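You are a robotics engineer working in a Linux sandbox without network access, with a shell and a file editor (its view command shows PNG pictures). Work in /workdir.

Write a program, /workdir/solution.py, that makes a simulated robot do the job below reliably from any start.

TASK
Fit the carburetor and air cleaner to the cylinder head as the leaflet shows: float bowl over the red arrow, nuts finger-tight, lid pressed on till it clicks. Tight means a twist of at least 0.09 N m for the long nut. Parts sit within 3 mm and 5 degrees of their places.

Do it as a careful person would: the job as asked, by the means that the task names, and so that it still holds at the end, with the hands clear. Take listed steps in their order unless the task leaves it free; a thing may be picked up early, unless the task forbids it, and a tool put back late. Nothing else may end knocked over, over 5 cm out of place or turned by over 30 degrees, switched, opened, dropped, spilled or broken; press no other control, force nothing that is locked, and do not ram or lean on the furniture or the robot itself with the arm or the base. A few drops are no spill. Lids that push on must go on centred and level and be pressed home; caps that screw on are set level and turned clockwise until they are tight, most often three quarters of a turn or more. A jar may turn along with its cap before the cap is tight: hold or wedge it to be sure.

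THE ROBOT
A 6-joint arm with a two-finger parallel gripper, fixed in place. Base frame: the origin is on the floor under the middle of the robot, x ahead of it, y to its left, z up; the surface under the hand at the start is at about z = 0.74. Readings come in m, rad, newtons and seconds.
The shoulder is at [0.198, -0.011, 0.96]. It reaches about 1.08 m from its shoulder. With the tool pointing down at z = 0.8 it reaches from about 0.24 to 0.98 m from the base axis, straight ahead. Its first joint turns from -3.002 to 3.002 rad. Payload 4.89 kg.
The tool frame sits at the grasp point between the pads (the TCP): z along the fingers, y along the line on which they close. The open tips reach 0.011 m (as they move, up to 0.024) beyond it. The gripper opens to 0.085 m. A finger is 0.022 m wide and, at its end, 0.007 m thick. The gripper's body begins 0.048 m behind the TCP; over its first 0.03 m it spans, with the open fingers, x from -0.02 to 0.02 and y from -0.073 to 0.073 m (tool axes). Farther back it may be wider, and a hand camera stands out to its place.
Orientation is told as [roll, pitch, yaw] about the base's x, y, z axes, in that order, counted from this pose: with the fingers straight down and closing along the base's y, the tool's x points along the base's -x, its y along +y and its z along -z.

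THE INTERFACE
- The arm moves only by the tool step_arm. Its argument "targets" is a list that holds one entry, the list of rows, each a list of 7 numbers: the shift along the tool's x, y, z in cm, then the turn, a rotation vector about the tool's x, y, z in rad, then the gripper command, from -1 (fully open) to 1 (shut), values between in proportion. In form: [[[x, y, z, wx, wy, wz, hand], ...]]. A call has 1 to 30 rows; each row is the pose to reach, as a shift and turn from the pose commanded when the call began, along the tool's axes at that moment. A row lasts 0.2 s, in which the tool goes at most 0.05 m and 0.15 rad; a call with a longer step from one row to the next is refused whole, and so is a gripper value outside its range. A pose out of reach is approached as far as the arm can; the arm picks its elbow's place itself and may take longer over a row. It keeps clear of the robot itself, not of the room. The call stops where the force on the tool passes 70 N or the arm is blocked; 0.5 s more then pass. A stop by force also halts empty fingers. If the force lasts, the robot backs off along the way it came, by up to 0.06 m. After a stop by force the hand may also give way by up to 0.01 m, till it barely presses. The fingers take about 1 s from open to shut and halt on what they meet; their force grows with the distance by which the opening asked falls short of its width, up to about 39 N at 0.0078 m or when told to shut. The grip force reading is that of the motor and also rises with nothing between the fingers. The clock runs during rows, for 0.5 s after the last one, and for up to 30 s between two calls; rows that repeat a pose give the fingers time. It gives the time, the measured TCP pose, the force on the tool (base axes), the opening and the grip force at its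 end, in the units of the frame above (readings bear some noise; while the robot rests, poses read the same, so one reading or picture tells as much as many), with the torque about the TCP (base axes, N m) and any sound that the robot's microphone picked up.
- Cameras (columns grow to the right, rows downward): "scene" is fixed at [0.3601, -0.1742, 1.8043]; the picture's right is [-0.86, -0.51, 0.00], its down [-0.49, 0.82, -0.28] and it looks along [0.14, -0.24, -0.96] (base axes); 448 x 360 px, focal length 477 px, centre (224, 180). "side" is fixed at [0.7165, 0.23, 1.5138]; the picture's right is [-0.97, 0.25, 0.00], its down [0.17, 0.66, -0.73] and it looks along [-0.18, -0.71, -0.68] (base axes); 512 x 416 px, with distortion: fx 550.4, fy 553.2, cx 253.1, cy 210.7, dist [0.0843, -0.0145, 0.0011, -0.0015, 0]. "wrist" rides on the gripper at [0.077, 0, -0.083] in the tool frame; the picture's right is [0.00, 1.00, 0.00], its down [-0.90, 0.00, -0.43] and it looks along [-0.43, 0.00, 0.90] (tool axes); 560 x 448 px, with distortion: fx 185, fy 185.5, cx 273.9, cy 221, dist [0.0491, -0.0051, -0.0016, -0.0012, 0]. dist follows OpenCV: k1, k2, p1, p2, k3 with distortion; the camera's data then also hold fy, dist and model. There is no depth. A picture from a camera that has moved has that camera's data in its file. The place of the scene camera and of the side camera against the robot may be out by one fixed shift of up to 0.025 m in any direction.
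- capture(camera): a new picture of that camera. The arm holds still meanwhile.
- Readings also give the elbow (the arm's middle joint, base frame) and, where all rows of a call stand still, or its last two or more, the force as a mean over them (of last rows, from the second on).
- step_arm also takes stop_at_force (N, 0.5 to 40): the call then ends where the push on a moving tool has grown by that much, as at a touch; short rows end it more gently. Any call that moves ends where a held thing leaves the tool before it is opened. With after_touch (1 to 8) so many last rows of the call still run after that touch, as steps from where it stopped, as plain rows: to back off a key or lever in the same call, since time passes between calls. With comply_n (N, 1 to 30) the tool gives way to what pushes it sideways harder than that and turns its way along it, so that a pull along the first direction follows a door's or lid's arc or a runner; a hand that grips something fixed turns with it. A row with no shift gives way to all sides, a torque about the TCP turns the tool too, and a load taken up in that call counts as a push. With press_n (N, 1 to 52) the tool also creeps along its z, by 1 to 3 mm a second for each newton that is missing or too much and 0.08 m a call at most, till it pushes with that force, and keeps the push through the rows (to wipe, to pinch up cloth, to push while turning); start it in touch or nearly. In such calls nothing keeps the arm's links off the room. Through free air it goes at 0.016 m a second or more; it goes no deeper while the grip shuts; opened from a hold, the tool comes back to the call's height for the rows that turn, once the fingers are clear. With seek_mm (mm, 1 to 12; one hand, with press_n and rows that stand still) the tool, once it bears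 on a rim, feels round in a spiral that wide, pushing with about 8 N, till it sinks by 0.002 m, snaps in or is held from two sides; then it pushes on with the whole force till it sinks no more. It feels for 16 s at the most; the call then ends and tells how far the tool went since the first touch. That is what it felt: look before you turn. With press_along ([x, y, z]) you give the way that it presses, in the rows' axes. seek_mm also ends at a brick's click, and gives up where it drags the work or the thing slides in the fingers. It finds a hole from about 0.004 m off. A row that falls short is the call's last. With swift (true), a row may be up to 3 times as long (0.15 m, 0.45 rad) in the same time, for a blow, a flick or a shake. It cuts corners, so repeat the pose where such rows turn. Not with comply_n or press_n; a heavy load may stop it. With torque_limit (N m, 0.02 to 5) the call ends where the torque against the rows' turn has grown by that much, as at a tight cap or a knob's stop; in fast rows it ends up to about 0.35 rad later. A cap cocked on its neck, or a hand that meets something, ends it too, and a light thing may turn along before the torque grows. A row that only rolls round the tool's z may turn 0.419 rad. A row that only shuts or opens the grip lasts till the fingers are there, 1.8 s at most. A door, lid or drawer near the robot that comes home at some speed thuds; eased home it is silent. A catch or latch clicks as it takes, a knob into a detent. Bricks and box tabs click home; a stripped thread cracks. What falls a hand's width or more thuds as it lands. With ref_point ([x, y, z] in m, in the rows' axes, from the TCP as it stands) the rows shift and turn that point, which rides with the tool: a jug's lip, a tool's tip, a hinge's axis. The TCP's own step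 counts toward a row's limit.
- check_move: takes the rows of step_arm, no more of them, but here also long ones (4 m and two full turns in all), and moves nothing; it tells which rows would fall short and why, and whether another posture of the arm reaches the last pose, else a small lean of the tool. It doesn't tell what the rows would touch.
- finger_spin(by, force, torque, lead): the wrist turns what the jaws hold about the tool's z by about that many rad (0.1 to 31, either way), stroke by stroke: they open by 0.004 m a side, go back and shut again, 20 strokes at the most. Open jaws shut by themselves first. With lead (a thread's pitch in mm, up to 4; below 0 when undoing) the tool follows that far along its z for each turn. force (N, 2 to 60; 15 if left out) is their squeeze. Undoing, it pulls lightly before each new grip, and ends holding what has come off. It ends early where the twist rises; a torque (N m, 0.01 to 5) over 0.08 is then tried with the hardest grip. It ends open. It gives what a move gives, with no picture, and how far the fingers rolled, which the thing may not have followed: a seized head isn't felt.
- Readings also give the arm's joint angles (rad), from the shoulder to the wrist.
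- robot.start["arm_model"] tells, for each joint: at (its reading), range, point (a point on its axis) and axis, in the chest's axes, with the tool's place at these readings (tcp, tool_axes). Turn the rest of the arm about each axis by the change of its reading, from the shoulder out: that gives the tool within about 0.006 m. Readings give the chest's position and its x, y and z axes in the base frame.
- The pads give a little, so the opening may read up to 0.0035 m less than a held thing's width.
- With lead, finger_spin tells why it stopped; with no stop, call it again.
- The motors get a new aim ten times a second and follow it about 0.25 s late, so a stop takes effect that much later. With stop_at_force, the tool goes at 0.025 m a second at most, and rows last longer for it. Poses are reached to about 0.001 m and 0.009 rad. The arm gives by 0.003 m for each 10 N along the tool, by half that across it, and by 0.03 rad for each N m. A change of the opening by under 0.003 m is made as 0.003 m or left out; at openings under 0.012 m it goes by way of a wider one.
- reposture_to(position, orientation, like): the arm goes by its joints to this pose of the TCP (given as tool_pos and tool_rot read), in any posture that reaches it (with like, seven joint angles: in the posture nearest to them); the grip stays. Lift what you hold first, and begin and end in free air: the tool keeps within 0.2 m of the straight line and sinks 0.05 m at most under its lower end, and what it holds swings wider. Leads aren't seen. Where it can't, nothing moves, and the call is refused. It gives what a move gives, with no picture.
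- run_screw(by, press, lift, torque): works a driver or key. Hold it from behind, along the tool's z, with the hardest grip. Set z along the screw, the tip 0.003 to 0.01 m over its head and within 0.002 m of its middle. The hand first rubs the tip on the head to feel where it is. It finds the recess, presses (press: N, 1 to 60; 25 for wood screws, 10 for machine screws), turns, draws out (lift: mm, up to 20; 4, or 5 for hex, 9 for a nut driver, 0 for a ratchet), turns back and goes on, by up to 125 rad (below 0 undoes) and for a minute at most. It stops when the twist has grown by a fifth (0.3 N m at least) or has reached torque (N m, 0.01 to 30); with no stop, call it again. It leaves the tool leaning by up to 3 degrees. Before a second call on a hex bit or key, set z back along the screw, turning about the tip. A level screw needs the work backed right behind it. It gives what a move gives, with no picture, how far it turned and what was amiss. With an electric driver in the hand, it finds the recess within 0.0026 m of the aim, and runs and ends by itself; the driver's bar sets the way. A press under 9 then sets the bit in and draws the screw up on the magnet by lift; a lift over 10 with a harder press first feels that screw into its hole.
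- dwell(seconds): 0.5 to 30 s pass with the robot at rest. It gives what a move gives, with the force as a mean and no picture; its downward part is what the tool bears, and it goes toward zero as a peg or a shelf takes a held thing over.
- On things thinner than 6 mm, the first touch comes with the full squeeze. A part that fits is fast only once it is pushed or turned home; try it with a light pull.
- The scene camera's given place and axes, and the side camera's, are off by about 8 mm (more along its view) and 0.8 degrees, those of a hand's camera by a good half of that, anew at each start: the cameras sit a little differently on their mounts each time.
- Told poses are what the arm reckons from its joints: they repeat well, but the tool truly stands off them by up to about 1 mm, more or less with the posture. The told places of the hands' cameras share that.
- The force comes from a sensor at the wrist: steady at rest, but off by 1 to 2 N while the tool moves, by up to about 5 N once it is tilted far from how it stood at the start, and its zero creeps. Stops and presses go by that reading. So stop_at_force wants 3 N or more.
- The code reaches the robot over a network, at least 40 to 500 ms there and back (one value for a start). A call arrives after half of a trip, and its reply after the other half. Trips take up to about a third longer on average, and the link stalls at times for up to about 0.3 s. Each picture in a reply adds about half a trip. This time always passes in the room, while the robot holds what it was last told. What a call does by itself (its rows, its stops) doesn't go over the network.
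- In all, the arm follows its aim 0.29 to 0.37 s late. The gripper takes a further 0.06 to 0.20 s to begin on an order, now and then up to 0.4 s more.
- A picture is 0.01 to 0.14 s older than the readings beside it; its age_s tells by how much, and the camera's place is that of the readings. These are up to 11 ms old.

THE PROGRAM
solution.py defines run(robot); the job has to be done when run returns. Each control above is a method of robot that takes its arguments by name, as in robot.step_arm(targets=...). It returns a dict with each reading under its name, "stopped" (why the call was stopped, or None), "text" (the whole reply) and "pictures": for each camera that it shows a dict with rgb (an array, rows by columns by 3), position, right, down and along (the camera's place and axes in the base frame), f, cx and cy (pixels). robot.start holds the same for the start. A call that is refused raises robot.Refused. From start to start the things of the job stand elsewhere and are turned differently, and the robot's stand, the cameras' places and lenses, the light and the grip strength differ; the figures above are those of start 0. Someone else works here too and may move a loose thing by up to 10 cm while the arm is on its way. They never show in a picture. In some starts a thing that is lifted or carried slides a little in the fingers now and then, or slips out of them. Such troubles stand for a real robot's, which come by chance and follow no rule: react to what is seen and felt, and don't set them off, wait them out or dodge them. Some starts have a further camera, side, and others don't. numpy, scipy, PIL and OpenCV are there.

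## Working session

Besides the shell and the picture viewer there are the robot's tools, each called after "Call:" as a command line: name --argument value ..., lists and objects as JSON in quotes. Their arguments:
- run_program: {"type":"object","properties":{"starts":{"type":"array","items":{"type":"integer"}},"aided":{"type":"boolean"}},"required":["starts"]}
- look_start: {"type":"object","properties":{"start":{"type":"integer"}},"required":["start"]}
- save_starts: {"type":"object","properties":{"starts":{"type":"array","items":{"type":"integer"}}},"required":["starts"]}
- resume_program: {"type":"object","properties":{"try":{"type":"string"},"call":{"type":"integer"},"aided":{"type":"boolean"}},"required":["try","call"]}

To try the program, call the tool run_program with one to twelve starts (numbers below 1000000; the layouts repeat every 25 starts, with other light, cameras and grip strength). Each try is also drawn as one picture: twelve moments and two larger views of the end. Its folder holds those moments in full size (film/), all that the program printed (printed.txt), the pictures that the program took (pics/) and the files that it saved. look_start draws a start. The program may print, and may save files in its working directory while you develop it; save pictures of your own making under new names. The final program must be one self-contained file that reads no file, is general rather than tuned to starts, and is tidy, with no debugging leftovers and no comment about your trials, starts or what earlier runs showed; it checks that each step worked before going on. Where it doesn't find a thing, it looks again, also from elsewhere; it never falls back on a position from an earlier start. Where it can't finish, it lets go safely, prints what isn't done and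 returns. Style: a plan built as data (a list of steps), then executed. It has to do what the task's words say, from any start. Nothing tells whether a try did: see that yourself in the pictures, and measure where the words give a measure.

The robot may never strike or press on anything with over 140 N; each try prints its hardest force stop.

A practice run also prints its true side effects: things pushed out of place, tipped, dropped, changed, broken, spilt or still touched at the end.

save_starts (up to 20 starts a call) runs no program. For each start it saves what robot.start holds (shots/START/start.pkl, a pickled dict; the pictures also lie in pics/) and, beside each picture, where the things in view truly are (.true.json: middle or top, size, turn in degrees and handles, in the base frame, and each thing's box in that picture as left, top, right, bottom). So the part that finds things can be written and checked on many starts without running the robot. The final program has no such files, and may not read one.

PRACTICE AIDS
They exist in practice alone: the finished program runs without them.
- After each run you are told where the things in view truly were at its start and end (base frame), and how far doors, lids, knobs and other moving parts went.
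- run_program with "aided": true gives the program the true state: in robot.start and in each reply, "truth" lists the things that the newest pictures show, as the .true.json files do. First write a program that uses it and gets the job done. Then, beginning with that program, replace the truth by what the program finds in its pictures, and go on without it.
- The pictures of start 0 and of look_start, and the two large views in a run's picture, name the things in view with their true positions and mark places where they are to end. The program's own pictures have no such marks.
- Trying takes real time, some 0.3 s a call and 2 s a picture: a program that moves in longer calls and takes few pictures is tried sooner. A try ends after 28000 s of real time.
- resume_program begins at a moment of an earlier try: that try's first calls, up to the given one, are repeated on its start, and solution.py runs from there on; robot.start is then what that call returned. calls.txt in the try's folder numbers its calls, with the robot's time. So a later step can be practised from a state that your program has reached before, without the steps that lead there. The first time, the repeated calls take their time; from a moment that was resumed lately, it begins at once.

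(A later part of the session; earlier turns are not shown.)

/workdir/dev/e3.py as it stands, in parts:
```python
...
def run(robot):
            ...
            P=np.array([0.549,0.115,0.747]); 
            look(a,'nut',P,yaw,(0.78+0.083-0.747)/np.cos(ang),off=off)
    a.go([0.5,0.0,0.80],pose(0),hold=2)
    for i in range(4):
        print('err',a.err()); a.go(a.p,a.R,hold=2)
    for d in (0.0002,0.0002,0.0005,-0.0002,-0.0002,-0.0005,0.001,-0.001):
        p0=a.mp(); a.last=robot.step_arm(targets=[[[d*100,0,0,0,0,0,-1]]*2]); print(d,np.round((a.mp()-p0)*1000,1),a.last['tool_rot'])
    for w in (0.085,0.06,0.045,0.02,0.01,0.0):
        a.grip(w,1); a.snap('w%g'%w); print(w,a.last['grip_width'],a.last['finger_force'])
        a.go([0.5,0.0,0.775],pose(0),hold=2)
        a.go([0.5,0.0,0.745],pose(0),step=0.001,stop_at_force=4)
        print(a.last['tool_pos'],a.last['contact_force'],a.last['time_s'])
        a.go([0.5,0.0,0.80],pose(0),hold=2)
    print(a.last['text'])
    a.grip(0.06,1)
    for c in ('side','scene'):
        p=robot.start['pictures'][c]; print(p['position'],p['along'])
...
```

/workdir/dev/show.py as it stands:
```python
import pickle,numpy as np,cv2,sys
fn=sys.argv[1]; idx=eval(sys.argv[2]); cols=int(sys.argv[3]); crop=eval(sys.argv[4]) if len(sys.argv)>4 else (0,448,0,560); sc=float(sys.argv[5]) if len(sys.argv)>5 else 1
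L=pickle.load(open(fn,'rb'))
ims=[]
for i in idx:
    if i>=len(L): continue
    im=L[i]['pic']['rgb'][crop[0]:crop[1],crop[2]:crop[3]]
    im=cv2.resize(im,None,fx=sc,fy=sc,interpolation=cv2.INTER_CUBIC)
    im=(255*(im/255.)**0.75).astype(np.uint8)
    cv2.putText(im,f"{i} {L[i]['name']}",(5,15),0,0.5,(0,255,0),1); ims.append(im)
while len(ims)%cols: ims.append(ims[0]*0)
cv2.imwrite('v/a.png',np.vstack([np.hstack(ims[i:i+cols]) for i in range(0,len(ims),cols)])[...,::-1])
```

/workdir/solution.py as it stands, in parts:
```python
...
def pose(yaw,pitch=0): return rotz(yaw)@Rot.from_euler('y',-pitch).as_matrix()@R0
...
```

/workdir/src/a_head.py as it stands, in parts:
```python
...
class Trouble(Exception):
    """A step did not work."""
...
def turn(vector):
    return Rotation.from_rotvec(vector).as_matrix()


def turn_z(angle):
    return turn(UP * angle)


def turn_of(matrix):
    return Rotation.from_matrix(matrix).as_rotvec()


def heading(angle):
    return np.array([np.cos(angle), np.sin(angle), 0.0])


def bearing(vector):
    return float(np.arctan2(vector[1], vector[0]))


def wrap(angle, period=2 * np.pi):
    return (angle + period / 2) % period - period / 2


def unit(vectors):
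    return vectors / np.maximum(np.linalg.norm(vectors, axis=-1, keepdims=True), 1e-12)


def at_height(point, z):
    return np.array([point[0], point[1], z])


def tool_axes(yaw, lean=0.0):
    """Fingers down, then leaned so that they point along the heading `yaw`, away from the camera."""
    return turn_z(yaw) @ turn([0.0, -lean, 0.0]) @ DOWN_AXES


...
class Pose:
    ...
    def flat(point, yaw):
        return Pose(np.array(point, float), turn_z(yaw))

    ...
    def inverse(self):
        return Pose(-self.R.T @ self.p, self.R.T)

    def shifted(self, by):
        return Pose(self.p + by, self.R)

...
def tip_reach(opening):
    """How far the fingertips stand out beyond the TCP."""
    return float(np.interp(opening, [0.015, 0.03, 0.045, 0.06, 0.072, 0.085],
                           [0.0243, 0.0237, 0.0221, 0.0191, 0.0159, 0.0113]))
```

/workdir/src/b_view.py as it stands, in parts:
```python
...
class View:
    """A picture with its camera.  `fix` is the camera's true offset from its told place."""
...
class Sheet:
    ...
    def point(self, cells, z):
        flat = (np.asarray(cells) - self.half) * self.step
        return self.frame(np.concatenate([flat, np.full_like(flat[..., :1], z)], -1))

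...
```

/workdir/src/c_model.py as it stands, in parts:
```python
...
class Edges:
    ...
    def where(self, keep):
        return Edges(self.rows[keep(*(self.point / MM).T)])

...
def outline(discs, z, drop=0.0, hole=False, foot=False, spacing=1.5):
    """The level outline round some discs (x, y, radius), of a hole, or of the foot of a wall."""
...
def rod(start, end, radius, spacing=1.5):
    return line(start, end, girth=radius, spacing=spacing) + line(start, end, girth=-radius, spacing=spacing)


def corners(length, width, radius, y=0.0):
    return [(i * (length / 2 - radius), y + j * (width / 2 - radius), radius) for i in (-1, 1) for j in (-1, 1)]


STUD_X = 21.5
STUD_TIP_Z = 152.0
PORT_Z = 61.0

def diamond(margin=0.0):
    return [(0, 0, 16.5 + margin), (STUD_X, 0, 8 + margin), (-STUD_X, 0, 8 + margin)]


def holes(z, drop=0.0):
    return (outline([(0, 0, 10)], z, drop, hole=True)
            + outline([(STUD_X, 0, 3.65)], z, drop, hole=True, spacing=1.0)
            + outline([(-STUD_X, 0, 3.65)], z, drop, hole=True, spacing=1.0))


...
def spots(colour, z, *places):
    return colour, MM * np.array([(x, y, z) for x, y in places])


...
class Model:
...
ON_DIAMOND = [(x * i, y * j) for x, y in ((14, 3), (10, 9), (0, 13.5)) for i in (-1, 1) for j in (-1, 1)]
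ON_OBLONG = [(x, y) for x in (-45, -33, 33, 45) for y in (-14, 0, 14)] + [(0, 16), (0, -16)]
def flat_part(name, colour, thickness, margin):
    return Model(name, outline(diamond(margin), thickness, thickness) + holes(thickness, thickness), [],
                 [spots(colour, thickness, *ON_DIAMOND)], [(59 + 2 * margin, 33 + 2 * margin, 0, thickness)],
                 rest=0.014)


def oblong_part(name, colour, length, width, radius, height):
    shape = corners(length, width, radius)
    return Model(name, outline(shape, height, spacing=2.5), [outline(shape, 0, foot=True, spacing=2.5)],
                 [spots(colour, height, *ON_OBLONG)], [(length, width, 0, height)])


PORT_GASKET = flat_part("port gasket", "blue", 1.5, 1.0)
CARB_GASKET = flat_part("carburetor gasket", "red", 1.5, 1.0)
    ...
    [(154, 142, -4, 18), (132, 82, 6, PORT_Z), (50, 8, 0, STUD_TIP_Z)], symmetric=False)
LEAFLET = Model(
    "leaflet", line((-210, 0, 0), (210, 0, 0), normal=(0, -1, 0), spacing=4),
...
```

View /workdir/v/a.png

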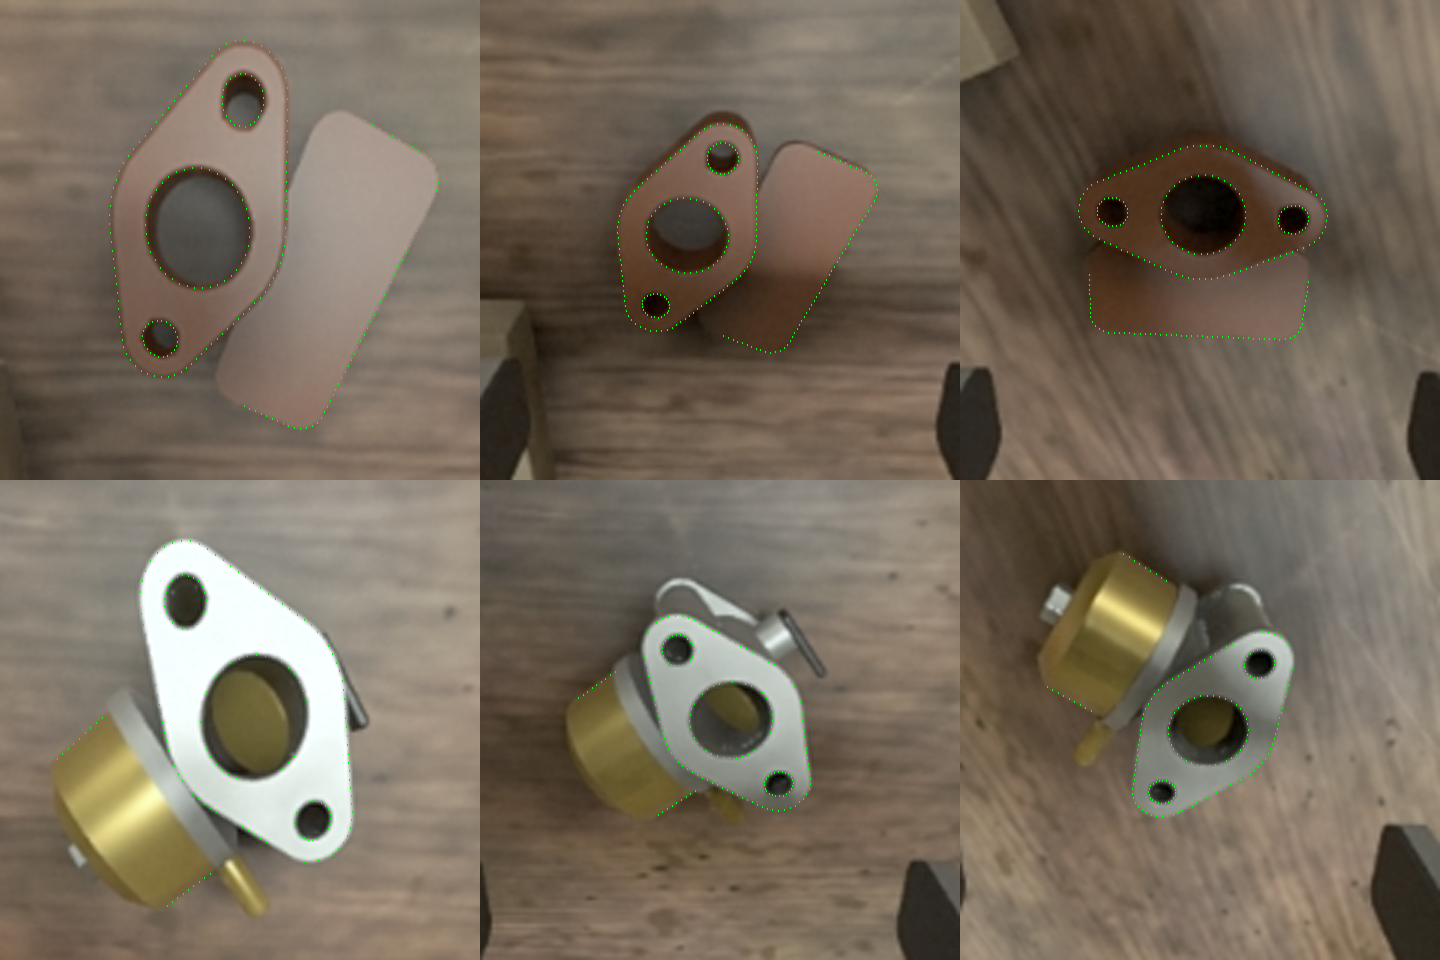

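```bash
cd /workdir && python3 - <<'E'
s=open('src/c_model.py').read()
s=s.replace('PORT_Z = 61.0','PORT_Z = 64.0')
s=s.replace('(0, 0, 16.5 + margin), (STUD_X, 0, 8 + margin), (-STUD_X, 0, 8 + margin)','(0, 0, 16.9 + margin), (STUD_X, 0, 7.9 + margin), (-STUD_X, 0, 7.9 + margin)')
s=s.replace('3.65','3.6')
a=s.index('PORT_GASKET = '); b=s.index('LEAFLET = ')
s=s[:a]+'''PORT_GASKET = flat_part("port gasket", "blue", 1.5, 1.3)
CARB_GASKET = flat_part("carburetor gasket", "red", 1.5, 1.3)
SPACER = flat_part("spacer plate", "brass", 4.0, 0.0)
INSULATOR = Model(
    "insulator block", outline(diamond(), 14) + holes(14),
    [outline(diamond(), 0, foot=True).where(lambda x, y, z: y < 5),
     outline(corners(60, 28, 5.5, y=27), 3, 3).where(lambda x, y, z: y > 22)],
    [spots("brown", 14, *ON_DIAMOND), spots("brown", 3, (-20, 32), (0, 33), (20, 32))],
    [(59, 34, 0, 14), (60, 28, 27, 3)], symmetric=False)
CARBURETOR = Model(
    "carburetor", outline(diamond(), 52) + holes(52), [rod((0, -25, 26), (0, -39, 26), 21.2)],
    [spots("metal", 52, *ON_DIAMOND), spots("brass", 44, (-6, -34), (0, -31), (6, -34), (0, -37))],
    [(59, 52, 0, 52), (46, 34, -32, 47)], symmetric=False)
BASE = Model(
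    "air cleaner base", outline(corners(124, 60, 14), 4, 4, spacing=2.5) + holes(4), [],
    [spots("grey", 4, *ON_OBLONG)], [(124, 60, 0, 12)])
FILTER = oblong_part("pleated filter", "orange", 109.5, 45.4, 9.5, 28)
FOAM = oblong_part("foam pad", "yellow", 108, 44, 9.5, 9)
LID = oblong_part("air cleaner lid", "black", 124.3, 60, 14.5, 43)
HEAD = Model(
    "cylinder head",
    outline(corners(155.5, 143.4, 0.5, y=-4.4), 18, spacing=4)
    + outline([(0, -73.3, 0.1), (-18.7, -46.3, 0.1), (18.7, -46.3, 0.1)], 18),
    [outline([(x, y, 4)], 18.5) for x in (-67.2, 67.2) for y in (-64.8, 57)]
    + [outline([(0, 0, 9.8)], PORT_Z, hole=True)]
    + [rod((x, 0, PORT_Z + 6), (x, 0, STUD_TIP_Z - 3), 2.8) + outline([(x, 0, 2.6)], STUD_TIP_Z, spacing=0.7)
       for x in (-STUD_X, STUD_X)],
    [spots("red", 18, (0, -60), (-6, -53), (6, -53)),
     spots("beige", 18, (-40, -62), (40, -62), (-55, -45), (55, -45), (-55, 60), (55, 60))],
    [(156, 144, -4, 18), (132, 82, 6, PORT_Z), (50, 8, 0, STUD_TIP_Z)], symmetric=False)
'''+s[b:]
open('src/c_model.py','w').write(s)
E
cat > src/e_arm.py <<'E'
# ---------------------------------------------------------------- the arm

SHOULDER = np.array([0.06, 0.0, 0.96])
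FULL_OPENING = 0.085


def posture(tool):
    """The arm at a tool pose: its first joint's angle, its last joint's, and its two wrist centres."""
    wrist = tool.p - 0.242 * tool.R[:, 2]
    swing = bearing(wrist - SHOULDER) - np.arcsin(0.134 / max(np.hypot(*(wrist - SHOULDER)[:2]), 0.135))
    beside = heading(swing + np.pi / 2)
    ahead = unit(np.cross(tool.R[:, 2], beside))
    roll = np.arctan2(np.cross(-ahead, tool.R[:, 0]) @ tool.R[:, 2], -ahead @ tool.R[:, 0])
    return swing, roll, wrist, wrist - 0.1 * ahead - 0.134 * beside


def reachable(tool):
    _, roll, _, forearm_end = posture(tool)
    return 0.22 < np.linalg.norm(forearm_end - SHOULDER) < 0.811 and abs(roll) < 2.98


def lean_and_twist(axes):
    """Splits the tool's orientation into a turn about the vertical and a lean that follows it."""
    lean = unit(np.cross(-UP, axes[:, 2])) * np.arccos(np.clip(-axes[2, 2], -1, 1))
    return lean, bearing((turn(-lean) @ axes @ DOWN_AXES)[:, 0])


def way(start, goal, pace):
    """Poses along the straight line, turning the way round that the last joint allows."""
    (lean_a, twist_a), (lean_b, twist_b) = lean_and_twist(start.R), lean_and_twist(goal.R)
    (swing_a, roll_a, *_), (swing_b, roll_b, *_) = posture(start), posture(goal)
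    twist = (swing_b - swing_a) - (roll_b - roll_a)
    twist += wrap(twist_b - twist_a - twist)
    angle = abs(twist) + np.linalg.norm(lean_b - lean_a)
    count = int(max(np.linalg.norm(goal.p - start.p) / pace, angle / 0.14) + 0.999) or 1
    return [Pose(start.p + share * (goal.p - start.p),
                 turn(lean_a + share * (lean_b - lean_a)) @ turn_z(twist_a + share * twist) @ DOWN_AXES)
            for share in np.arange(1, count + 1) / count]


class Hand:
    """The robot's controls, in terms of poses in the base frame."""

    def __init__(self, robot):
        self.robot = robot
        self.fix = np.zeros(6)
        self.asked = FULL_OPENING
        self.note(robot.start)

    def note(self, reply):
        self.reply = reply
        axes = Rotation.from_euler("xyz", reply["tool_rot"]).as_matrix() @ DOWN_AXES
        self.pose = Pose(np.array(reply["tool_pos"], float), axes)
        self.force = np.array(reply["contact_force"], float)
        self.opening = reply["grip_width"]

    def follow(self, poses, **options):
        steps = [self.pose.inverse() @ pose for pose in poses]
        rows = [[*map(float, 100 * step.p), *map(float, turn_of(step.R)), float(1 - 2 * self.asked / FULL_OPENING)]
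                for step in steps]
        self.note(self.robot.step_arm(targets=[rows], **options))

    def move(self, goal, pace=0.045, touch=None):
        """Goes straight to the goal, by `pace` in each row.  Tells whether a touch stopped it."""
        options = {"stop_at_force": touch} if touch else {}
        for _ in range(len(way(self.pose, goal, pace)) // 20 + 3):
            self.follow(way(self.pose, goal, pace)[:20], **options)
            if self.reply["stopped"]:
                if touch:
                    return True
                raise Trouble(f"the arm was stopped ({self.reply['stopped']})")
            left = self.pose.inverse() @ goal
            if np.linalg.norm(left.p) < 0.003 and np.linalg.norm(turn_of(left.R)) < 0.03:
                return False
        raise Trouble("the arm fell short of a pose")

    def settle(self, goal):
        """Comes down on the goal in short steps, which the arm follows most exactly."""
        for _ in range(4):
            self.follow([goal.shifted(UP * rise) for rise in (0.005, 0.0025, 0.0, 0.0)])
            if np.linalg.norm((self.pose.p - goal.p)[:2]) < 0.00025:
                return

    def grip(self, opening):
        self.asked = float(np.clip(opening, 0, FULL_OPENING))
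        self.follow([self.pose] * 3)

    def look(self):
        picture = self.robot.capture(camera="wrist")["pictures"]["wrist"]
        return View(picture, self.fix, self.pose, self.opening)


E
cat > dev/x.py <<'E'
import pickle
LOG=[]
def snap(h,name,cam='wrist'):
    r=h.robot.capture(camera=cam); pic=r['pictures'][cam]
    LOG.append(dict(name=name,pic=pic,tool_pos=h.reply['tool_pos'],tool_rot=h.reply['tool_rot'],truth=r.get('truth'),grip=h.opening))
    pickle.dump(LOG,open('log.pkl','wb'))
    return View(pic,h.fix,h.pose,h.opening) if cam=='wrist' else None
np.set_printoptions(precision=4,suppress=True,linewidth=200)
FIX16=np.array([-1.46,-2.26,3.25,-1.19,-7.5,-7.35])*1e-3
OFFS={'insulator block':(0,12),'carburetor':(2.5,-11.2)}
def tpose(things,m):
    for t in things:
        if t['name']==m.name:
            yaw=np.radians(t['yaw']); o=OFFS.get(m.name,(0,0))
            return Pose.flat(at_height(t['centre'],0.74+m.rest)-turn_z(yaw)@[o[0]*MM,o[1]*MM,0],yaw)
def ptruth(name):
    for t in LOG[-1]['truth'] or []:
        if t['name']==name: print('   truth',name,t['centre'],t['yaw'],t['tilt'],t['foot_top_z'])
def pp(p): return f'{p.p*1000} rv {turn_of(p.R)}'
HELD=np.array([0.003,0.003,0.002,0.06,0.06,0.06])
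def camera_over(point,yaw,height):
    R=tool_axes(yaw); return Pose(at_height(point,point[2]+height)-R@CAMERA_IN_TOOL+heading(yaw)*-0.25*height,R)
E
cat > dev/e6.py <<'E'
def run(robot):
    h=Hand(robot); h.fix=FIX16
    T=robot.start['truth']
    head=Pose.flat((0.567,0.3997,0.7402),np.radians(-90.08))
    yawh=head.yaw+np.pi/2
    h.move(Pose(head([0,0,0.26]),tool_axes(yawh)))
    h.move(Pose(head([0,0,0.19]),tool_axes(yawh)))
    head,sh=fit(HEAD.edges,head,[snap(h,'head')],LYING); print('head',pp(head),sh)
    level=PORT_Z*MM
    for m,w,gz,thick in ((PORT_GASKET,0.0614,-0.004,0.0015),(INSULATOR,0.0588,0.005,0.014),(CARB_GASKET,0.0614,-0.004,0.0015),(CARBURETOR,0.0588,0.040,0.052),(SPACER,0.0588,-0.003,0.004)):
        print('==',m.name)
        p=tpose(T,m)
        if m.symmetric and abs(wrap(p.yaw-head.yaw))>np.pi/2: p=p@Pose.flat((0,0,0),np.pi)
        G=Pose(np.array([0,0,gz+tip_reach(w)]),tool_axes(np.pi/2))
        h.asked=0.075
        h.move(Pose(at_height(h.pose.p,1.0),h.pose.R))
        h.move(Pose(at_height(p.p,1.0),(p@G).R))
        h.move((p@G).shifted(UP*0.05))
        p,sh=fit(m.edges,p,[snap(h,m.name+' pre')],LYING); print(' at',pp(p),sh)
        h.move((p@G).shifted(UP*0.005),pace=0.02); h.settle(p@G)
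        h.grip(w-0.003); print(' grip',h.opening,h.reply['finger_force'],h.force)
        inhand=h.pose.inverse()@p
        h.move(h.pose.shifted(UP*0.03),pace=0.01)
        q,sh=fit(m.edges,h.pose@inhand,[snap(h,m.name+' up')],HELD); print(' moved in hand',pp(inhand.inverse()@h.pose.inverse()@q),sh,h.force)
        inhand=h.pose.inverse()@q
        over=head@Pose.flat((0,0,STUD_TIP_Z*MM+0.003),0)
        h.move(Pose(at_height(h.pose.p,1.0),h.pose.R))
        g=over@inhand.inverse()
        h.move(Pose(at_height(g.p,1.0),g.R)); h.move(g.shifted(UP*0.005),pace=0.03)
        for k in range(2):
            h.settle(over@inhand.inverse())
            v=snap(h,m.name+' over')
            q,sh=fit(m.edges,h.pose@inhand,[v],HELD); print(' over',pp(over.inverse()@q),sh)
            inhand=h.pose.inverse()@q
        h.settle(over@inhand.inverse()); f0=h.force
        g=over@inhand.inverse()
        t=h.move(g.shifted(-UP*0.008),pace=0.001,touch=4); print(' in',t,h.force-f0,(h.pose.p-g.p)*1000)
        snap(h,m.name+' in')
        if not t:
            depth=min(STUD_TIP_Z*MM+0.003-level-0.0005,0.07)
            t=h.move(g.shifted(-UP*depth),pace=0.002,touch=4); print(' down',t,h.force-f0,(h.pose.p-g.p)*1000,h.reply['stopped'])
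            if t: h.move(h.pose.shifted(UP*0.003))
            snap(h,m.name+' down')
        h.grip(0.072); print(' '+h.reply['text'][:400].replace('\n',' | '))
        h.move(Pose(head([0,0,0.19]),tool_axes(yawh)),pace=0.02)
        v=snap(h,m.name+' done'); ptruth(m.name)
        seat=head@Pose.flat((0,0,level),0)
        q,sh=fit(m.edges,seat,[v],HELD); print(' seat',pp(seat.inverse()@q),sh)
        level+=thick
E
cat > dev/mk.sh <<'E'
#!/bin/bash
cd /workdir; cat src/[a-e]_*.py dev/x.py "$@" > solution.py; python3 -m py_compile solution.py
E
chmod +x dev/mk.sh; dev/mk.sh dev/e6.py
```

```text
(no output)
```

Call:
run_program --starts '[16]' --aided true

```text
start 16: the program crashed; ended at 256 s after 147 calls; force stops 0; side effects: none; picture: runs/009_start16/film.png
truly, at the start (base frame, m): port gasket middle [0.604, 0.558, 0.755], turned -82.0 degrees; insulator block middle [0.468, 0.536, 0.747], turned -24.0 degrees; carburetor gasket middle [0.669, 0.567, 0.755], turned -82.0 degrees; carburetor middle [0.499, 0.695, 0.766], turned 37.0 degrees; spacer plate middle [0.733, 0.576, 0.756], turned -82.0 degrees; air cleaner base middle [0.52, 0.25, 0.746], turned 131.0 degrees; pleated filter middle [0.746, 0.324, 0.754], turned -60.0 degrees; foam pad middle [0.579, -0.081, 0.744], turned 47.0 degrees; long nut middle [0.549, 0.115, 0.747], turned -48.0 degrees; long nut middle [0.669, 0.279, 0.747], turned 44.0 degrees; air cleaner lid middle [0.729, 0.03, 0.761], turned 4.0 degrees; carburetor leaflet middle [0.909, 0.32, 0.873], turned -90.0 degrees; gasket stand middle [0.668, 0.567, 0.747], turned -82.0 degrees
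truly, at the end (base frame, m): port gasket middle [0.566, 0.4, 0.805], turned -90.0 degrees; insulator block middle [0.577, 0.4, 0.812], turned -92.0 degrees; carburetor gasket middle [0.566, 0.4, 0.82], turned -90.0 degrees; carburetor middle [0.553, 0.397, 0.847], turned -90.0 degrees; spacer plate middle [0.733, 0.576, 0.756], turned -82.0 degrees; air cleaner base middle [0.52, 0.25, 0.746], turned 131.0 degrees; pleated filter middle [0.746, 0.324, 0.754], turned -60.0 degrees; foam pad middle [0.579, -0.081, 0.744], turned 47.0 degrees; long nut middle [0.549, 0.115, 0.747], turned -48.0 degrees; long nut middle [0.669, 0.279, 0.747], turned 44.0 degrees; air cleaner lid middle [0.729, 0.03, 0.761], turned 4.0 degrees; gasket stand middle [0.668, 0.567, 0.747], turned -82.0 degrees; carburetor leaflet middle [0.909, 0.32, 0.873], turned -90.0 degrees; hank of rope middle [0.94, 0.82, 0.784], turned -84.0 degrees; hub cap middle [0.64, 0.895, 0.754], turned -90.0 degrees
23  0.0295] rv [-0.0041 -0.0002 -0.0005] 0.8472147583961487
 in False [-0.5 -0.6  0.4] [ 0.3297  0.3503 -9.074 ]
 down True [ 0.  -0.6  0.9] [ -0.1703   0.7503 -56.474 ] stopped in row 8: the force on the tool changed by as much as was asked; the commanded pose now lies on the row's line, as far along as the tool got
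 time_s: 180.9 | tool_pos: [0.5677, 0.3995, 0.855] | tool_rot: [0.021, -0.003, -0.011] | contact_force: [-0.5, 0.1, -0.4] | mean force: [-0.63, 0.11, -0.34] | ft_torque: [-0.03, -0.1, -0.02] | grip_width: 0.072 | finger_force: 0.1 | joint angles: [0.45, 0.524, 0.0, 1.682, 2.218, 1.553, 0.461] | elbow: [0.2483, 0.0989, 1.328] | joints allow a turn about the tool's z of: [2.443, -3.491] | chest position: [0.0, -0.0001, 0.
   truth carburetor gasket [0.565, 0.4, 0.82] -91.0 0 [0.819, 0.821]
 seat [-0.0177  0.5177  0.3428] rv [-0.0094 -0.0044 -0.0081] 0.9080914258956909
== carburetor
 at [491.3305 703.3631 739.7041] rv [-0.0001 -0.      0.6387] 0.9194136261940002
 grip 0.0588 19.7 [0.  0.2 0.3]
 moved in hand [ 0.5649 -0.6514  0.3086] rv [-0.0053 -0.0016 -0.0068] 0.8625669479370117 [-0.4 -0.3 -2.5]
 over [0.063  1.3297 0.0034] rv [ 0.0077 -0.0008  0.011 ] 0.8540693521499634
 over [-0.1373 -0.071   0.0048] rv [-0.0014 -0.004   0.0043] 0.8978850245475769
 in False [-0.1 -0.3  0. ] [ 0.1116  0.3682 -7.4955]
 down False [0.3 0.  0.1] [ -0.0884   0.0682 -70.2955] None
 time_s: 247.8 | tool_pos: [0.5654, 0.3997, 0.8831] | tool_rot: [0.007, -0.003, -0.002] | contact_force: [-0.5, 0.2, 0.3] | mean force: [-0.43, 0.12, -0.13] | ft_torque: [-0.03, -0.09, 0.0] | grip_width: 0.0724 | finger_force: 0.1 | joint angles: [0.459, 0.485, 0.0, 1.655, 2.147, 1.567, 0.461] | elbow: [0.2348, 0.094, 1.3361] | joints allow a turn about the tool's z of: [2.443, -3.491] | chest position: [0.0, -0.0001, 0
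   truth carburetor [0.553, 0.397, 0.847] -90.0 0 [0.821, 0.873]
 seat [-0.2303  0.701  -0.1922] rv [ 0.0021 -0.002   0.0024] 0.7653764486312866
== spacer plate
Traceback (most recent call last):
  File "solution.py", line 691, in run
    h.move(Pose(at_height(p.p,1.0),(p@G).R))
    ~~~~~~^^^^^^^^^^^^^^^^^^^^^^^^^^^^^^^^^^
  File "solution.py", line 635, in move
    raise Trouble("the arm fell short of a pose")
<run_path>.Trouble: the arm fell short of a pose
```

```bash
cd /workdir && cut -c1-220 runs/009_start16/printed.txt | head -50; python3 dev/show.py runs/009_start16/log.pkl "[2,4,6,7,11,13,14,25,28]" 3 "(120,380,130,420)" 1.5
```

```text
head [566.684  399.6358 739.719 ] rv [ 0.0019  0.0017 -1.5729] 0.7945518493652344
== port gasket
 at [606.0623 557.1449 754.0532] rv [-0.0001  0.     -1.4376] 0.935491681098938
 grip 0.0612 17.9 [-0.2  0.   0.9]
 moved in hand [ 0.7407 -0.0218  0.5022] rv [-0.0116  0.0062  0.0015] 0.8904693722724915 [-0.5  0.  -0.2]
 over [-0.3327 -0.292   0.9185] rv [ 0.0012 -0.008  -0.0056] 0.8835549354553223
 over [ 0.3377  0.2999 -0.6423] rv [ 0.0068 -0.0002  0.0036] 0.8978983759880066
 in False [0.1 0.4 0. ] [ 0.1021  0.6673 -7.2398]
 down True [0.1 0.8 0. ] [  0.6021  -0.2327 -56.4398] stopped in row 8: the force on the tool changed by as much as was asked; the commanded pose now lies on the row's line, as far along as the tool got
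 time_s: 60.2 | tool_pos: [0.5672, 0.399, 0.8556] | tool_rot: [-0.003, -0.007, -0.007] | contact_force: [-0.2, 0.2, 0.0] | mean force: [-0.2, 0.34, 0.03] | ft_torque: [-0.04, -0.03, 0.0] | grip_width: 0.072 | finger_forc
   truth port gasket [0.566, 0.4, 0.805] -89.0 0 [0.804, 0.806]
 seat [ 0.0483 -0.2317  0.5875] rv [ 0.0054 -0.0087 -0.0017] 0.8128044605255127
== insulator block
 at [464.9114 525.0082 739.9018] rv [ 0.0002 -0.0001 -0.4159] 0.7264729142189026
 grip 0.0588 18.7 [-0.3  0.1  0.4]
 moved in hand [ 0.5351  0.6926 -0.9452] rv [ 0.0102 -0.0024  0.0024] 0.7850322127342224 [ 0.  0. -1.]
 over [-0.2175  0.6405  0.1355] rv [-0.0005 -0.0055  0.0055] 0.8282092213630676
 over [-0.0261  0.2586  0.5575] rv [ 0.0009  0.0038 -0.0016] 0.8224151134490967
 in False [ 0.  -0.2  0.6] [ 0.1358 -0.168  -8.6418]
 down True [-0.2  0.3  0.9] [  0.1358   0.232  -65.9418] stopped in row 12: the force on the tool changed by as much as was asked; the commanded pose now lies on the row's line, as far along as the tool got
 time_s: 121.8 | tool_pos: [0.5658, 0.3998, 0.8564] | tool_rot: [0.002, 0.002, -0.014] | contact_force: [-0.4, -0.1, -0.2] | mean force: [-0.22, 0.07, -0.34] | ft_torque: [0.03, -0.09, -0.01] | grip_width: 0.072 | finger
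   truth insulator block [0.577, 0.4, 0.812] -90.0 0 [0.805, 0.82]
 seat [ 0.2657 -0.0565 -0.3593] rv [ 0.0051 -0.0118 -0.0125] 0.6663627624511719
== carburetor gasket
 at [670.6993 566.219  754.1259] rv [-0.     0.    -1.435] 0.9317187070846558
 grip 0.0612 18.3 [-0.4  0.1  1. ]
 moved in hand [ 0.9307 -0.2272  0.5979] rv [-0.0105 -0.0035  0.0048] 0.8573408126831055 [-0.2 -0.3 -0.6]
 over [ 0.0509 -1.0899  0.2813] rv [ 0.0045 -0.0052 -0.0014] 0.8485655784606934
 over [-0.1481  0.2723  0.0295] rv [-0.0041 -0.0002 -0.0005] 0.8472147583961487
 in False [-0.5 -0.6  0.4] [ 0.3297  0.3503 -9.074 ]
 down True [ 0.  -0.6  0.9] [ -0.1703   0.7503 -56.474 ] stopped in row 8: the force on the tool changed by as much as was asked; the commanded pose now lies on the row's line, as far along as the tool got
 time_s: 180.9 | tool_pos: [0.5677, 0.3995, 0.855] | tool_rot: [0.021, -0.003, -0.011] | contact_force: [-0.5, 0.1, -0.4] | mean force: [-0.63, 0.11, -0.34] | ft_torque: [-0.03, -0.1, -0.02] | grip_width: 0.072 | finger_
   truth carburetor gasket [0.565, 0.4, 0.82] -91.0 0 [0.819, 0.821]
 seat [-0.0177  0.5177  0.3428] rv [-0.0094 -0.0044 -0.0081] 0.9080914258956909
== carburetor
 at [491.3305 703.3631 739.7041] rv [-0.0001 -0.      0.6387] 0.9194136261940002
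 grip 0.0588 19.7 [0.  0.2 0.3]
 moved in hand [ 0.5649 -0.6514  0.3086] rv [-0.0053 -0.0016 -0.0068] 0.8625669479370117 [-0.4 -0.3 -2.5]
 over [0.063  1.3297 0.0034] rv [ 0.0077 -0.0008  0.011 ] 0.8540693521499634
 over [-0.1373 -0.071   0.0048] rv [-0.0014 -0.004   0.0043] 0.8978850245475769
 in False [-0.1 -0.3  0. ] [ 0.1116  0.3682 -7.4955]
 down False [0.3 0.  0.1] [ -0.0884   0.0682 -70.2955] None
 time_s: 247.8 | tool_pos: [0.5654, 0.3997, 0.8831] | tool_rot: [0.007, -0.003, -0.002] | contact_force: [-0.5, 0.2, 0.3] | mean force: [-0.43, 0.12, -0.13] | ft_torque: [-0.03, -0.09, 0.0] | grip_width: 0.0724 | finger_
   truth carburetor [0.553, 0.397, 0.847] -90.0 0 [0.821, 0.873]
 seat [-0.2303  0.701  -0.1922] rv [ 0.0021 -0.002   0.0024] 0.7653764486312866
== spacer plate
Traceback (most recent call last):
```

View /workdir/v/a.png

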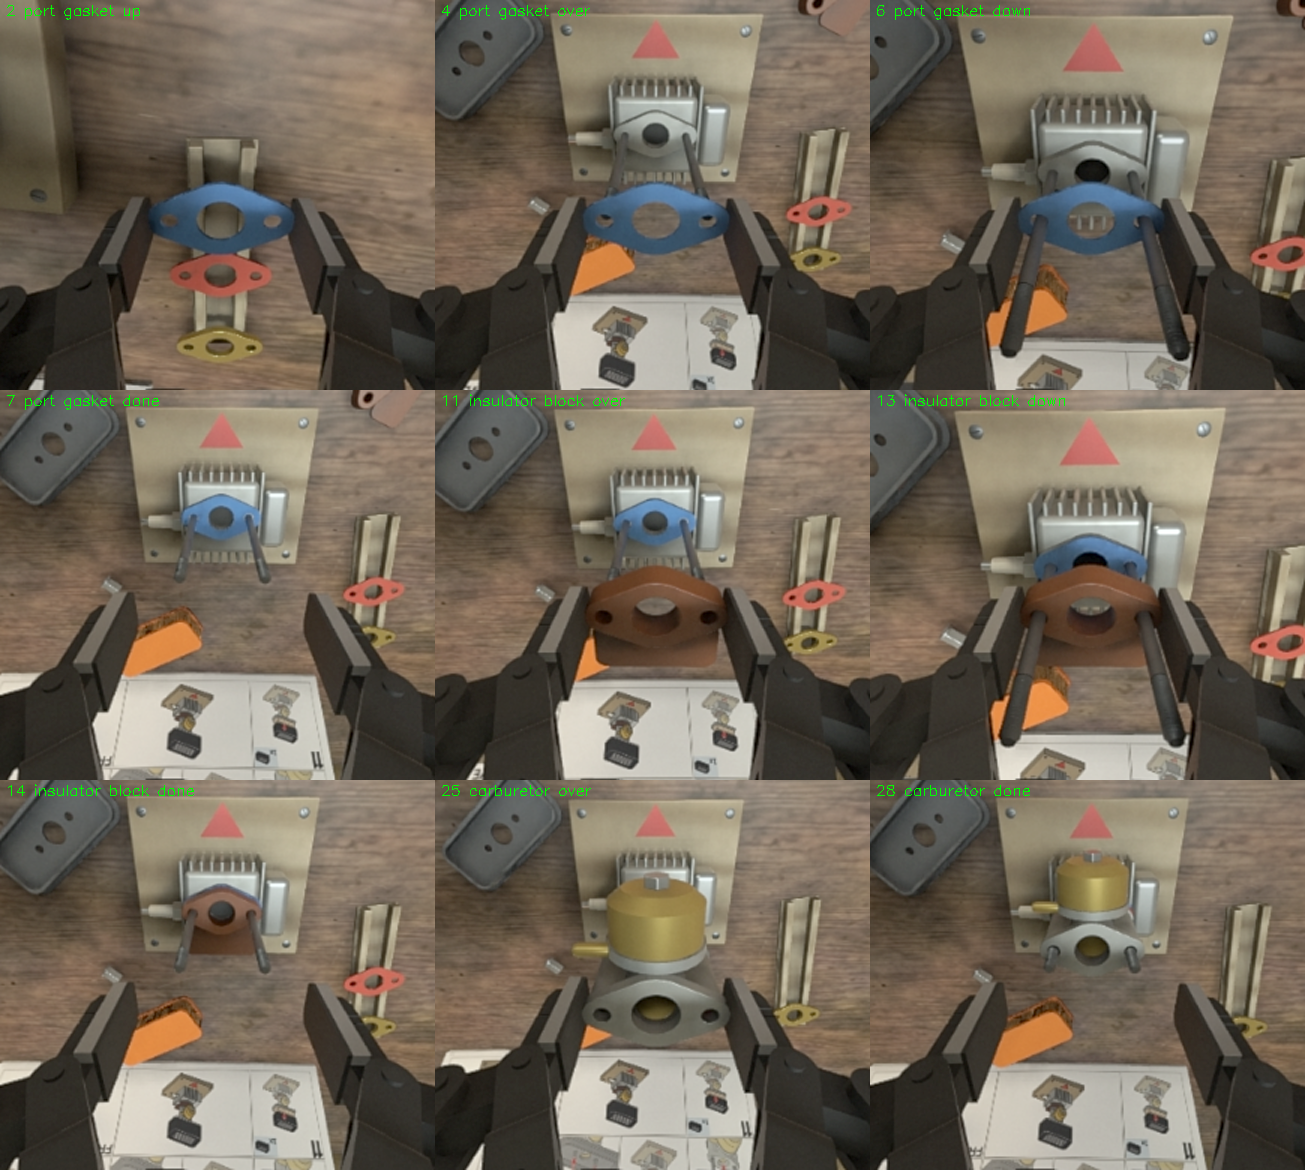

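```bash
cd /workdir && tail -8 runs/009_start16/calls.txt | cut -c1-150; cat > dev/e7.py <<'E'
def flatp(x,y,z,deg): return Pose.flat((x,y,z),np.radians(deg))
head=Pose.flat((0.5667,0.3996,0.7399),np.radians(-90.1))
def hop(h,g,z=0.97):
    h.move(Pose(at_height(h.pose.p,max(z,h.pose.p[2])),h.pose.R)); h.move(Pose(at_height(g.p,z),g.R))
def run(robot):
    h=Hand(robot); h.fix=FIX16
    yawh=head.yaw+np.pi/2
    for m,p,w,gz,gy,level in ((SPACER,flatp(0.7344,0.5749,0.754,-82.2),0.0588,-0.003,np.pi/2,0.133),(BASE,flatp(0.5221,0.2493,0.74,130.5-180),0.060,0.0008,0,0.137)):
        print('==',m.name)
        G=Pose(np.array([0,0,gz+tip_reach(w)]),tool_axes(gy))
        h.asked=0.075
        if m is SPACER: h.move((p@G).shifted(UP*0.07))
        else: hop(h,p@G)
        h.move((p@G).shifted(UP*0.05))
        p,sh=fit(m.edges,p,[snap(h,m.name+' pre')],LYING); print(' at',pp(p),sh)
        h.move((p@G).shifted(UP*0.005),pace=0.02); h.settle(p@G)
        h.grip(w-0.003); print(' grip',h.opening,h.reply['finger_force'],h.force)
        inhand=h.pose.inverse()@p
        h.move(h.pose.shifted(UP*0.03),pace=0.01)
        q,sh=fit(m.edges,h.pose@inhand,[snap(h,m.name+' up')],HELD); print(' moved in hand',pp(inhand.inverse()@h.pose.inverse()@q),sh,h.force)
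        inhand=h.pose.inverse()@q
        over=head@Pose.flat((0,0,STUD_TIP_Z*MM+0.003),0)
        g=over@inhand.inverse()
        h.move(Pose(at_height(h.pose.p*0.95,0.95),h.pose.R))
        hop(h,g,0.95); h.move(g.shifted(UP*0.005),pace=0.03)
        for k in range(2):
            h.settle(over@inhand.inverse())
            v=snap(h,m.name+' over')
            q,sh=fit(m.edges,h.pose@inhand,[v],HELD); print(' over',pp(over.inverse()@q),sh)
            inhand=h.pose.inverse()@q
        h.settle(over@inhand.inverse()); f0=h.force
        g=over@inhand.inverse()
        t=h.move(g.shifted(-UP*0.008),pace=0.001,touch=4); print(' in',t,h.force-f0,(h.pose.p-g.p)*1000)
        if not t:
            depth=STUD_TIP_Z*MM+0.003-level+0.003
            t=h.move(g.shifted(-UP*depth),pace=0.001,touch=4); print(' down',t,h.force-f0,(h.pose.p-g.p)*1000,h.reply['stopped'])
            snap(h,m.name+' down')
        h.grip(0.072)
        h.move(h.pose.shifted(UP*0.04),pace=0.02)
        v=snap(h,m.name+' done'); ptruth(m.name)
        seat=head@Pose.flat((0,0,level),0)
        q,sh=fit(m.edges,seat,[v],HELD); print(' seat',pp(seat.inverse()@q),sh)
    # nut
    c=np.array([0.5505,0.1145,0.7466]); fl=np.radians(42)
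    axis=unit(heading(fl)+UP*0.05)
    nutR=np.column_stack([np.cross(UP,heading(fl)),np.cross(-axis,np.cross(UP,heading(fl))),-axis])
    nut=Pose(c+axis*0.009,nutR)
    a=np.radians(30); R=tool_axes(fl,a)
    A=at_height(c-axis*0.007,0.7415)
    g=Pose(A-R@[0.011,0,tip_reach(0.014)],R)
    h.asked=0.03
    hop(h,g); h.move(Pose(g.p-R[:,2]*0.03,R)); snap(h,'nut pre')
    h.move(g.shifted(UP*0.005),pace=0.01); h.settle(g); snap(h,'nut at'); print(h.force)
    h.grip(0.009); print(' grip',h.opening,h.reply['finger_force'],h.force)
    inhand=h.pose.inverse()@nut
    h.move(h.pose.shifted(UP*0.03),pace=0.01); snap(h,'nut up'); ptruth('long nut'); print(h.opening)
    for yaw in np.radians(np.arange(0,360,30)):
        g=Pose.flat(head([0.0215,0,0.155]),yaw)@inhand.inverse()
        print(np.degrees(yaw).round(),g.R[:,2],reachable(g),posture(g)[1])
    best=max((Pose.flat(head([0.0215,0,0.155]),yaw)@inhand.inverse() for yaw in np.radians(np.arange(0,360,10))),key=lambda g:reachable(g)*g.R[0,2])
    hop(h,best); h.move(best.shifted(UP*0.005),pace=0.02); h.settle(best); snap(h,'nut over'); ptruth('long nut'); snap(h,'nut over','scene')
E
dev/mk.sh dev/e7.py
```

```text
140 245.6 s capture
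141 247.8 s step_arm
142 249.4 s step_arm
143 249.8 s capture
144 251.4 s step_arm
145 253.7 s step_arm
146 254.8 s step_arm
147 256.0 s step_arm
```

Call:
resume_program --try "009_start16" --call 145 --aided true

```text
start 16: the program ran to its end; ended at 398 s after 86 calls; force stops 0; side effects: ca nut1 is still touched; picture: runs/010_start16/film.png
truly, at the start (base frame, m): port gasket middle [0.604, 0.558, 0.755], turned -82.0 degrees; insulator block middle [0.468, 0.536, 0.747], turned -24.0 degrees; carburetor gasket middle [0.669, 0.567, 0.755], turned -82.0 degrees; carburetor middle [0.499, 0.695, 0.766], turned 37.0 degrees; spacer plate middle [0.733, 0.576, 0.756], turned -82.0 degrees; air cleaner base middle [0.52, 0.25, 0.746], turned 131.0 degrees; pleated filter middle [0.746, 0.324, 0.754], turned -60.0 degrees; foam pad middle [0.579, -0.081, 0.744], turned 47.0 degrees; long nut middle [0.549, 0.115, 0.747], turned -48.0 degrees; long nut middle [0.669, 0.279, 0.747], turned 44.0 degrees; air cleaner lid middle [0.729, 0.03, 0.761], turned 4.0 degrees; carburetor leaflet middle [0.909, 0.32, 0.873], turned -90.0 degrees; gasket stand middle [0.668, 0.567, 0.747], turned -82.0 degrees
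truly, at the end (base frame, m): port gasket middle [0.566, 0.401, 0.805], turned -90.0 degrees; insulator block middle [0.577, 0.4, 0.812], turned -91.0 degrees; carburetor gasket middle [0.566, 0.4, 0.82], turned -90.0 degrees; carburetor middle [0.553, 0.398, 0.847], turned -90.0 degrees; spacer plate middle [0.565, 0.4, 0.875], turned -90.0 degrees; air cleaner base middle [0.565, 0.399, 0.883], turned 90.0 degrees; pleated filter middle [0.746, 0.324, 0.754], turned -60.0 degrees; foam pad middle [0.579, -0.081, 0.744], turned 47.0 degrees; long nut middle [0.565, 0.378, 0.904], turned 178.0 degrees; long nut middle [0.669, 0.279, 0.747], turned 44.0 degrees; air cleaner lid middle [0.729, 0.03, 0.761], turned 4.0 degrees; gasket stand middle [0.668, 0.566, 0.747], turned -82.0 degrees; carburetor leaflet middle [0.909, 0.32, 0.873], turned -90.0 degrees
579035282135
 grip 0.0588 17.4 [-0.5  0.   0.6]
 moved in hand [ 0.7349 -0.3597  0.4481] rv [ 0.0029 -0.0178 -0.0016] 0.7669925093650818 [-0.8  0.3 -0.4]
 over [ 0.2758 -0.212   0.9109] rv [ 0.0139  0.0077 -0.003 ] 0.7994515895843506
 over [-0.152   0.3081 -0.193 ] rv [-0.0037  0.0109  0.013 ] 0.8083634376525879
 in False [0.4 0.1 0. ] [-0.3385 -0.2033 -7.4941]
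 down True [ 0.7 -0.3  0.8] [  0.1615   0.4967 -18.6941] stopped in row 14: the force on the tool changed by as much as was asked; the commanded pose now lies on the row's line, as far along as the tool got
   truth spacer plate [0.565, 0.4, 0.875] -90.0 0 [0.873, 0.877]
 seat [-0.307   0.6482 -0.4393] rv [-0.0065  0.0023  0.0011] 0.7254542708396912
== air cleaner base
 at [522.2543 249.0503 739.6687] rv [-0.0001 -0.0002 -0.8616] 0.7526517510414124
 grip 0.06 18.9 [-0.4  0.5  0. ]
 moved in hand [-0.0296  0.6533 -0.0922] rv [ 0.0019 -0.0056 -0.0039] 0.7462805509567261 [-0.2 -0.3 -1.1]
 over [-1.0187  0.6214 -0.0693] rv [0.0053 0.0082 0.0028] 0.7623264193534851
 over [ 0.0651 -0.0046 -0.0582] rv [ 0.0016 -0.      0.0021] 0.7550348043441772
 in False [ 0.  -0.5 -0.3] [ 0.2649  0.1343 -7.5593]
 down True [0.2 0.1 0.4] [  0.0649  -0.4657 -17.9593] stopped in row 14: the force on the tool changed by as much as was asked; the commanded pose now lies on the row's line, as far along as the tool got
   truth air cleaner base [0.565, 0.399, 0.883] 90.0 0 [0.877, 0.889]
 seat [0.5336 0.4628 0.1682] rv [-0.0158 -0.0163  0.0014] 0.7738618850708008
[0.9 0.9 0.6]
 grip 0.018 27.5 [1.  1.1 1.2]
   truth long nut [0.549, 0.115, 0.777] -50.0 93 [0.769, 0.784]
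   truth long nut [0.669, 0.279, 0.747] 44.0 93 [0.739, 0.754]
0.018
0.0 [ 0.001   0.8897 -0.4565] True 1.6023456798298341
30.0 [-0.444   0.771  -0.4565] True 0.7435752854057883
60.0 [-0.77    0.4457 -0.4565] True 0.3656468940801179
90.0 [-0.8897  0.001  -0.4565] True 0.14641353249512373
120.0 [-0.771  -0.444  -0.4565] False -0.029983009686788315
150.0 [-0.4457 -0.77   -0.4565] True -0.21702046385637816
180.0 [-0.001  -0.8897 -0.4565] True -0.4831673674346008
210.0 [ 0.444  -0.771  -0.4565] True -1.0251318271034278
240.0 [ 0.77   -0.4457 -0.4565] True -2.083947925087485
270.0 [ 0.8897 -0.001  -0.4565] True -2.7994839659650324
300.0 [ 0.771   0.444  -0.4565] False 3.0714969581233595
330.0 [ 0.4457  0.77   -0.4565] True 2.5754125698592447
   truth long nut [0.565, 0.378, 0.904] 178.0 91 [0.896, 0.911]
   truth long nut [0.669, 0.279, 0.747] 44.0 93 [0.739, 0.754]
```

```bash
cd /workdir && python3 dev/show.py runs/010_start16/log.pkl "[9,11,12,13,14,15]" 3 "(120,380,130,420)" 1.8
```

```text
(no output)
```

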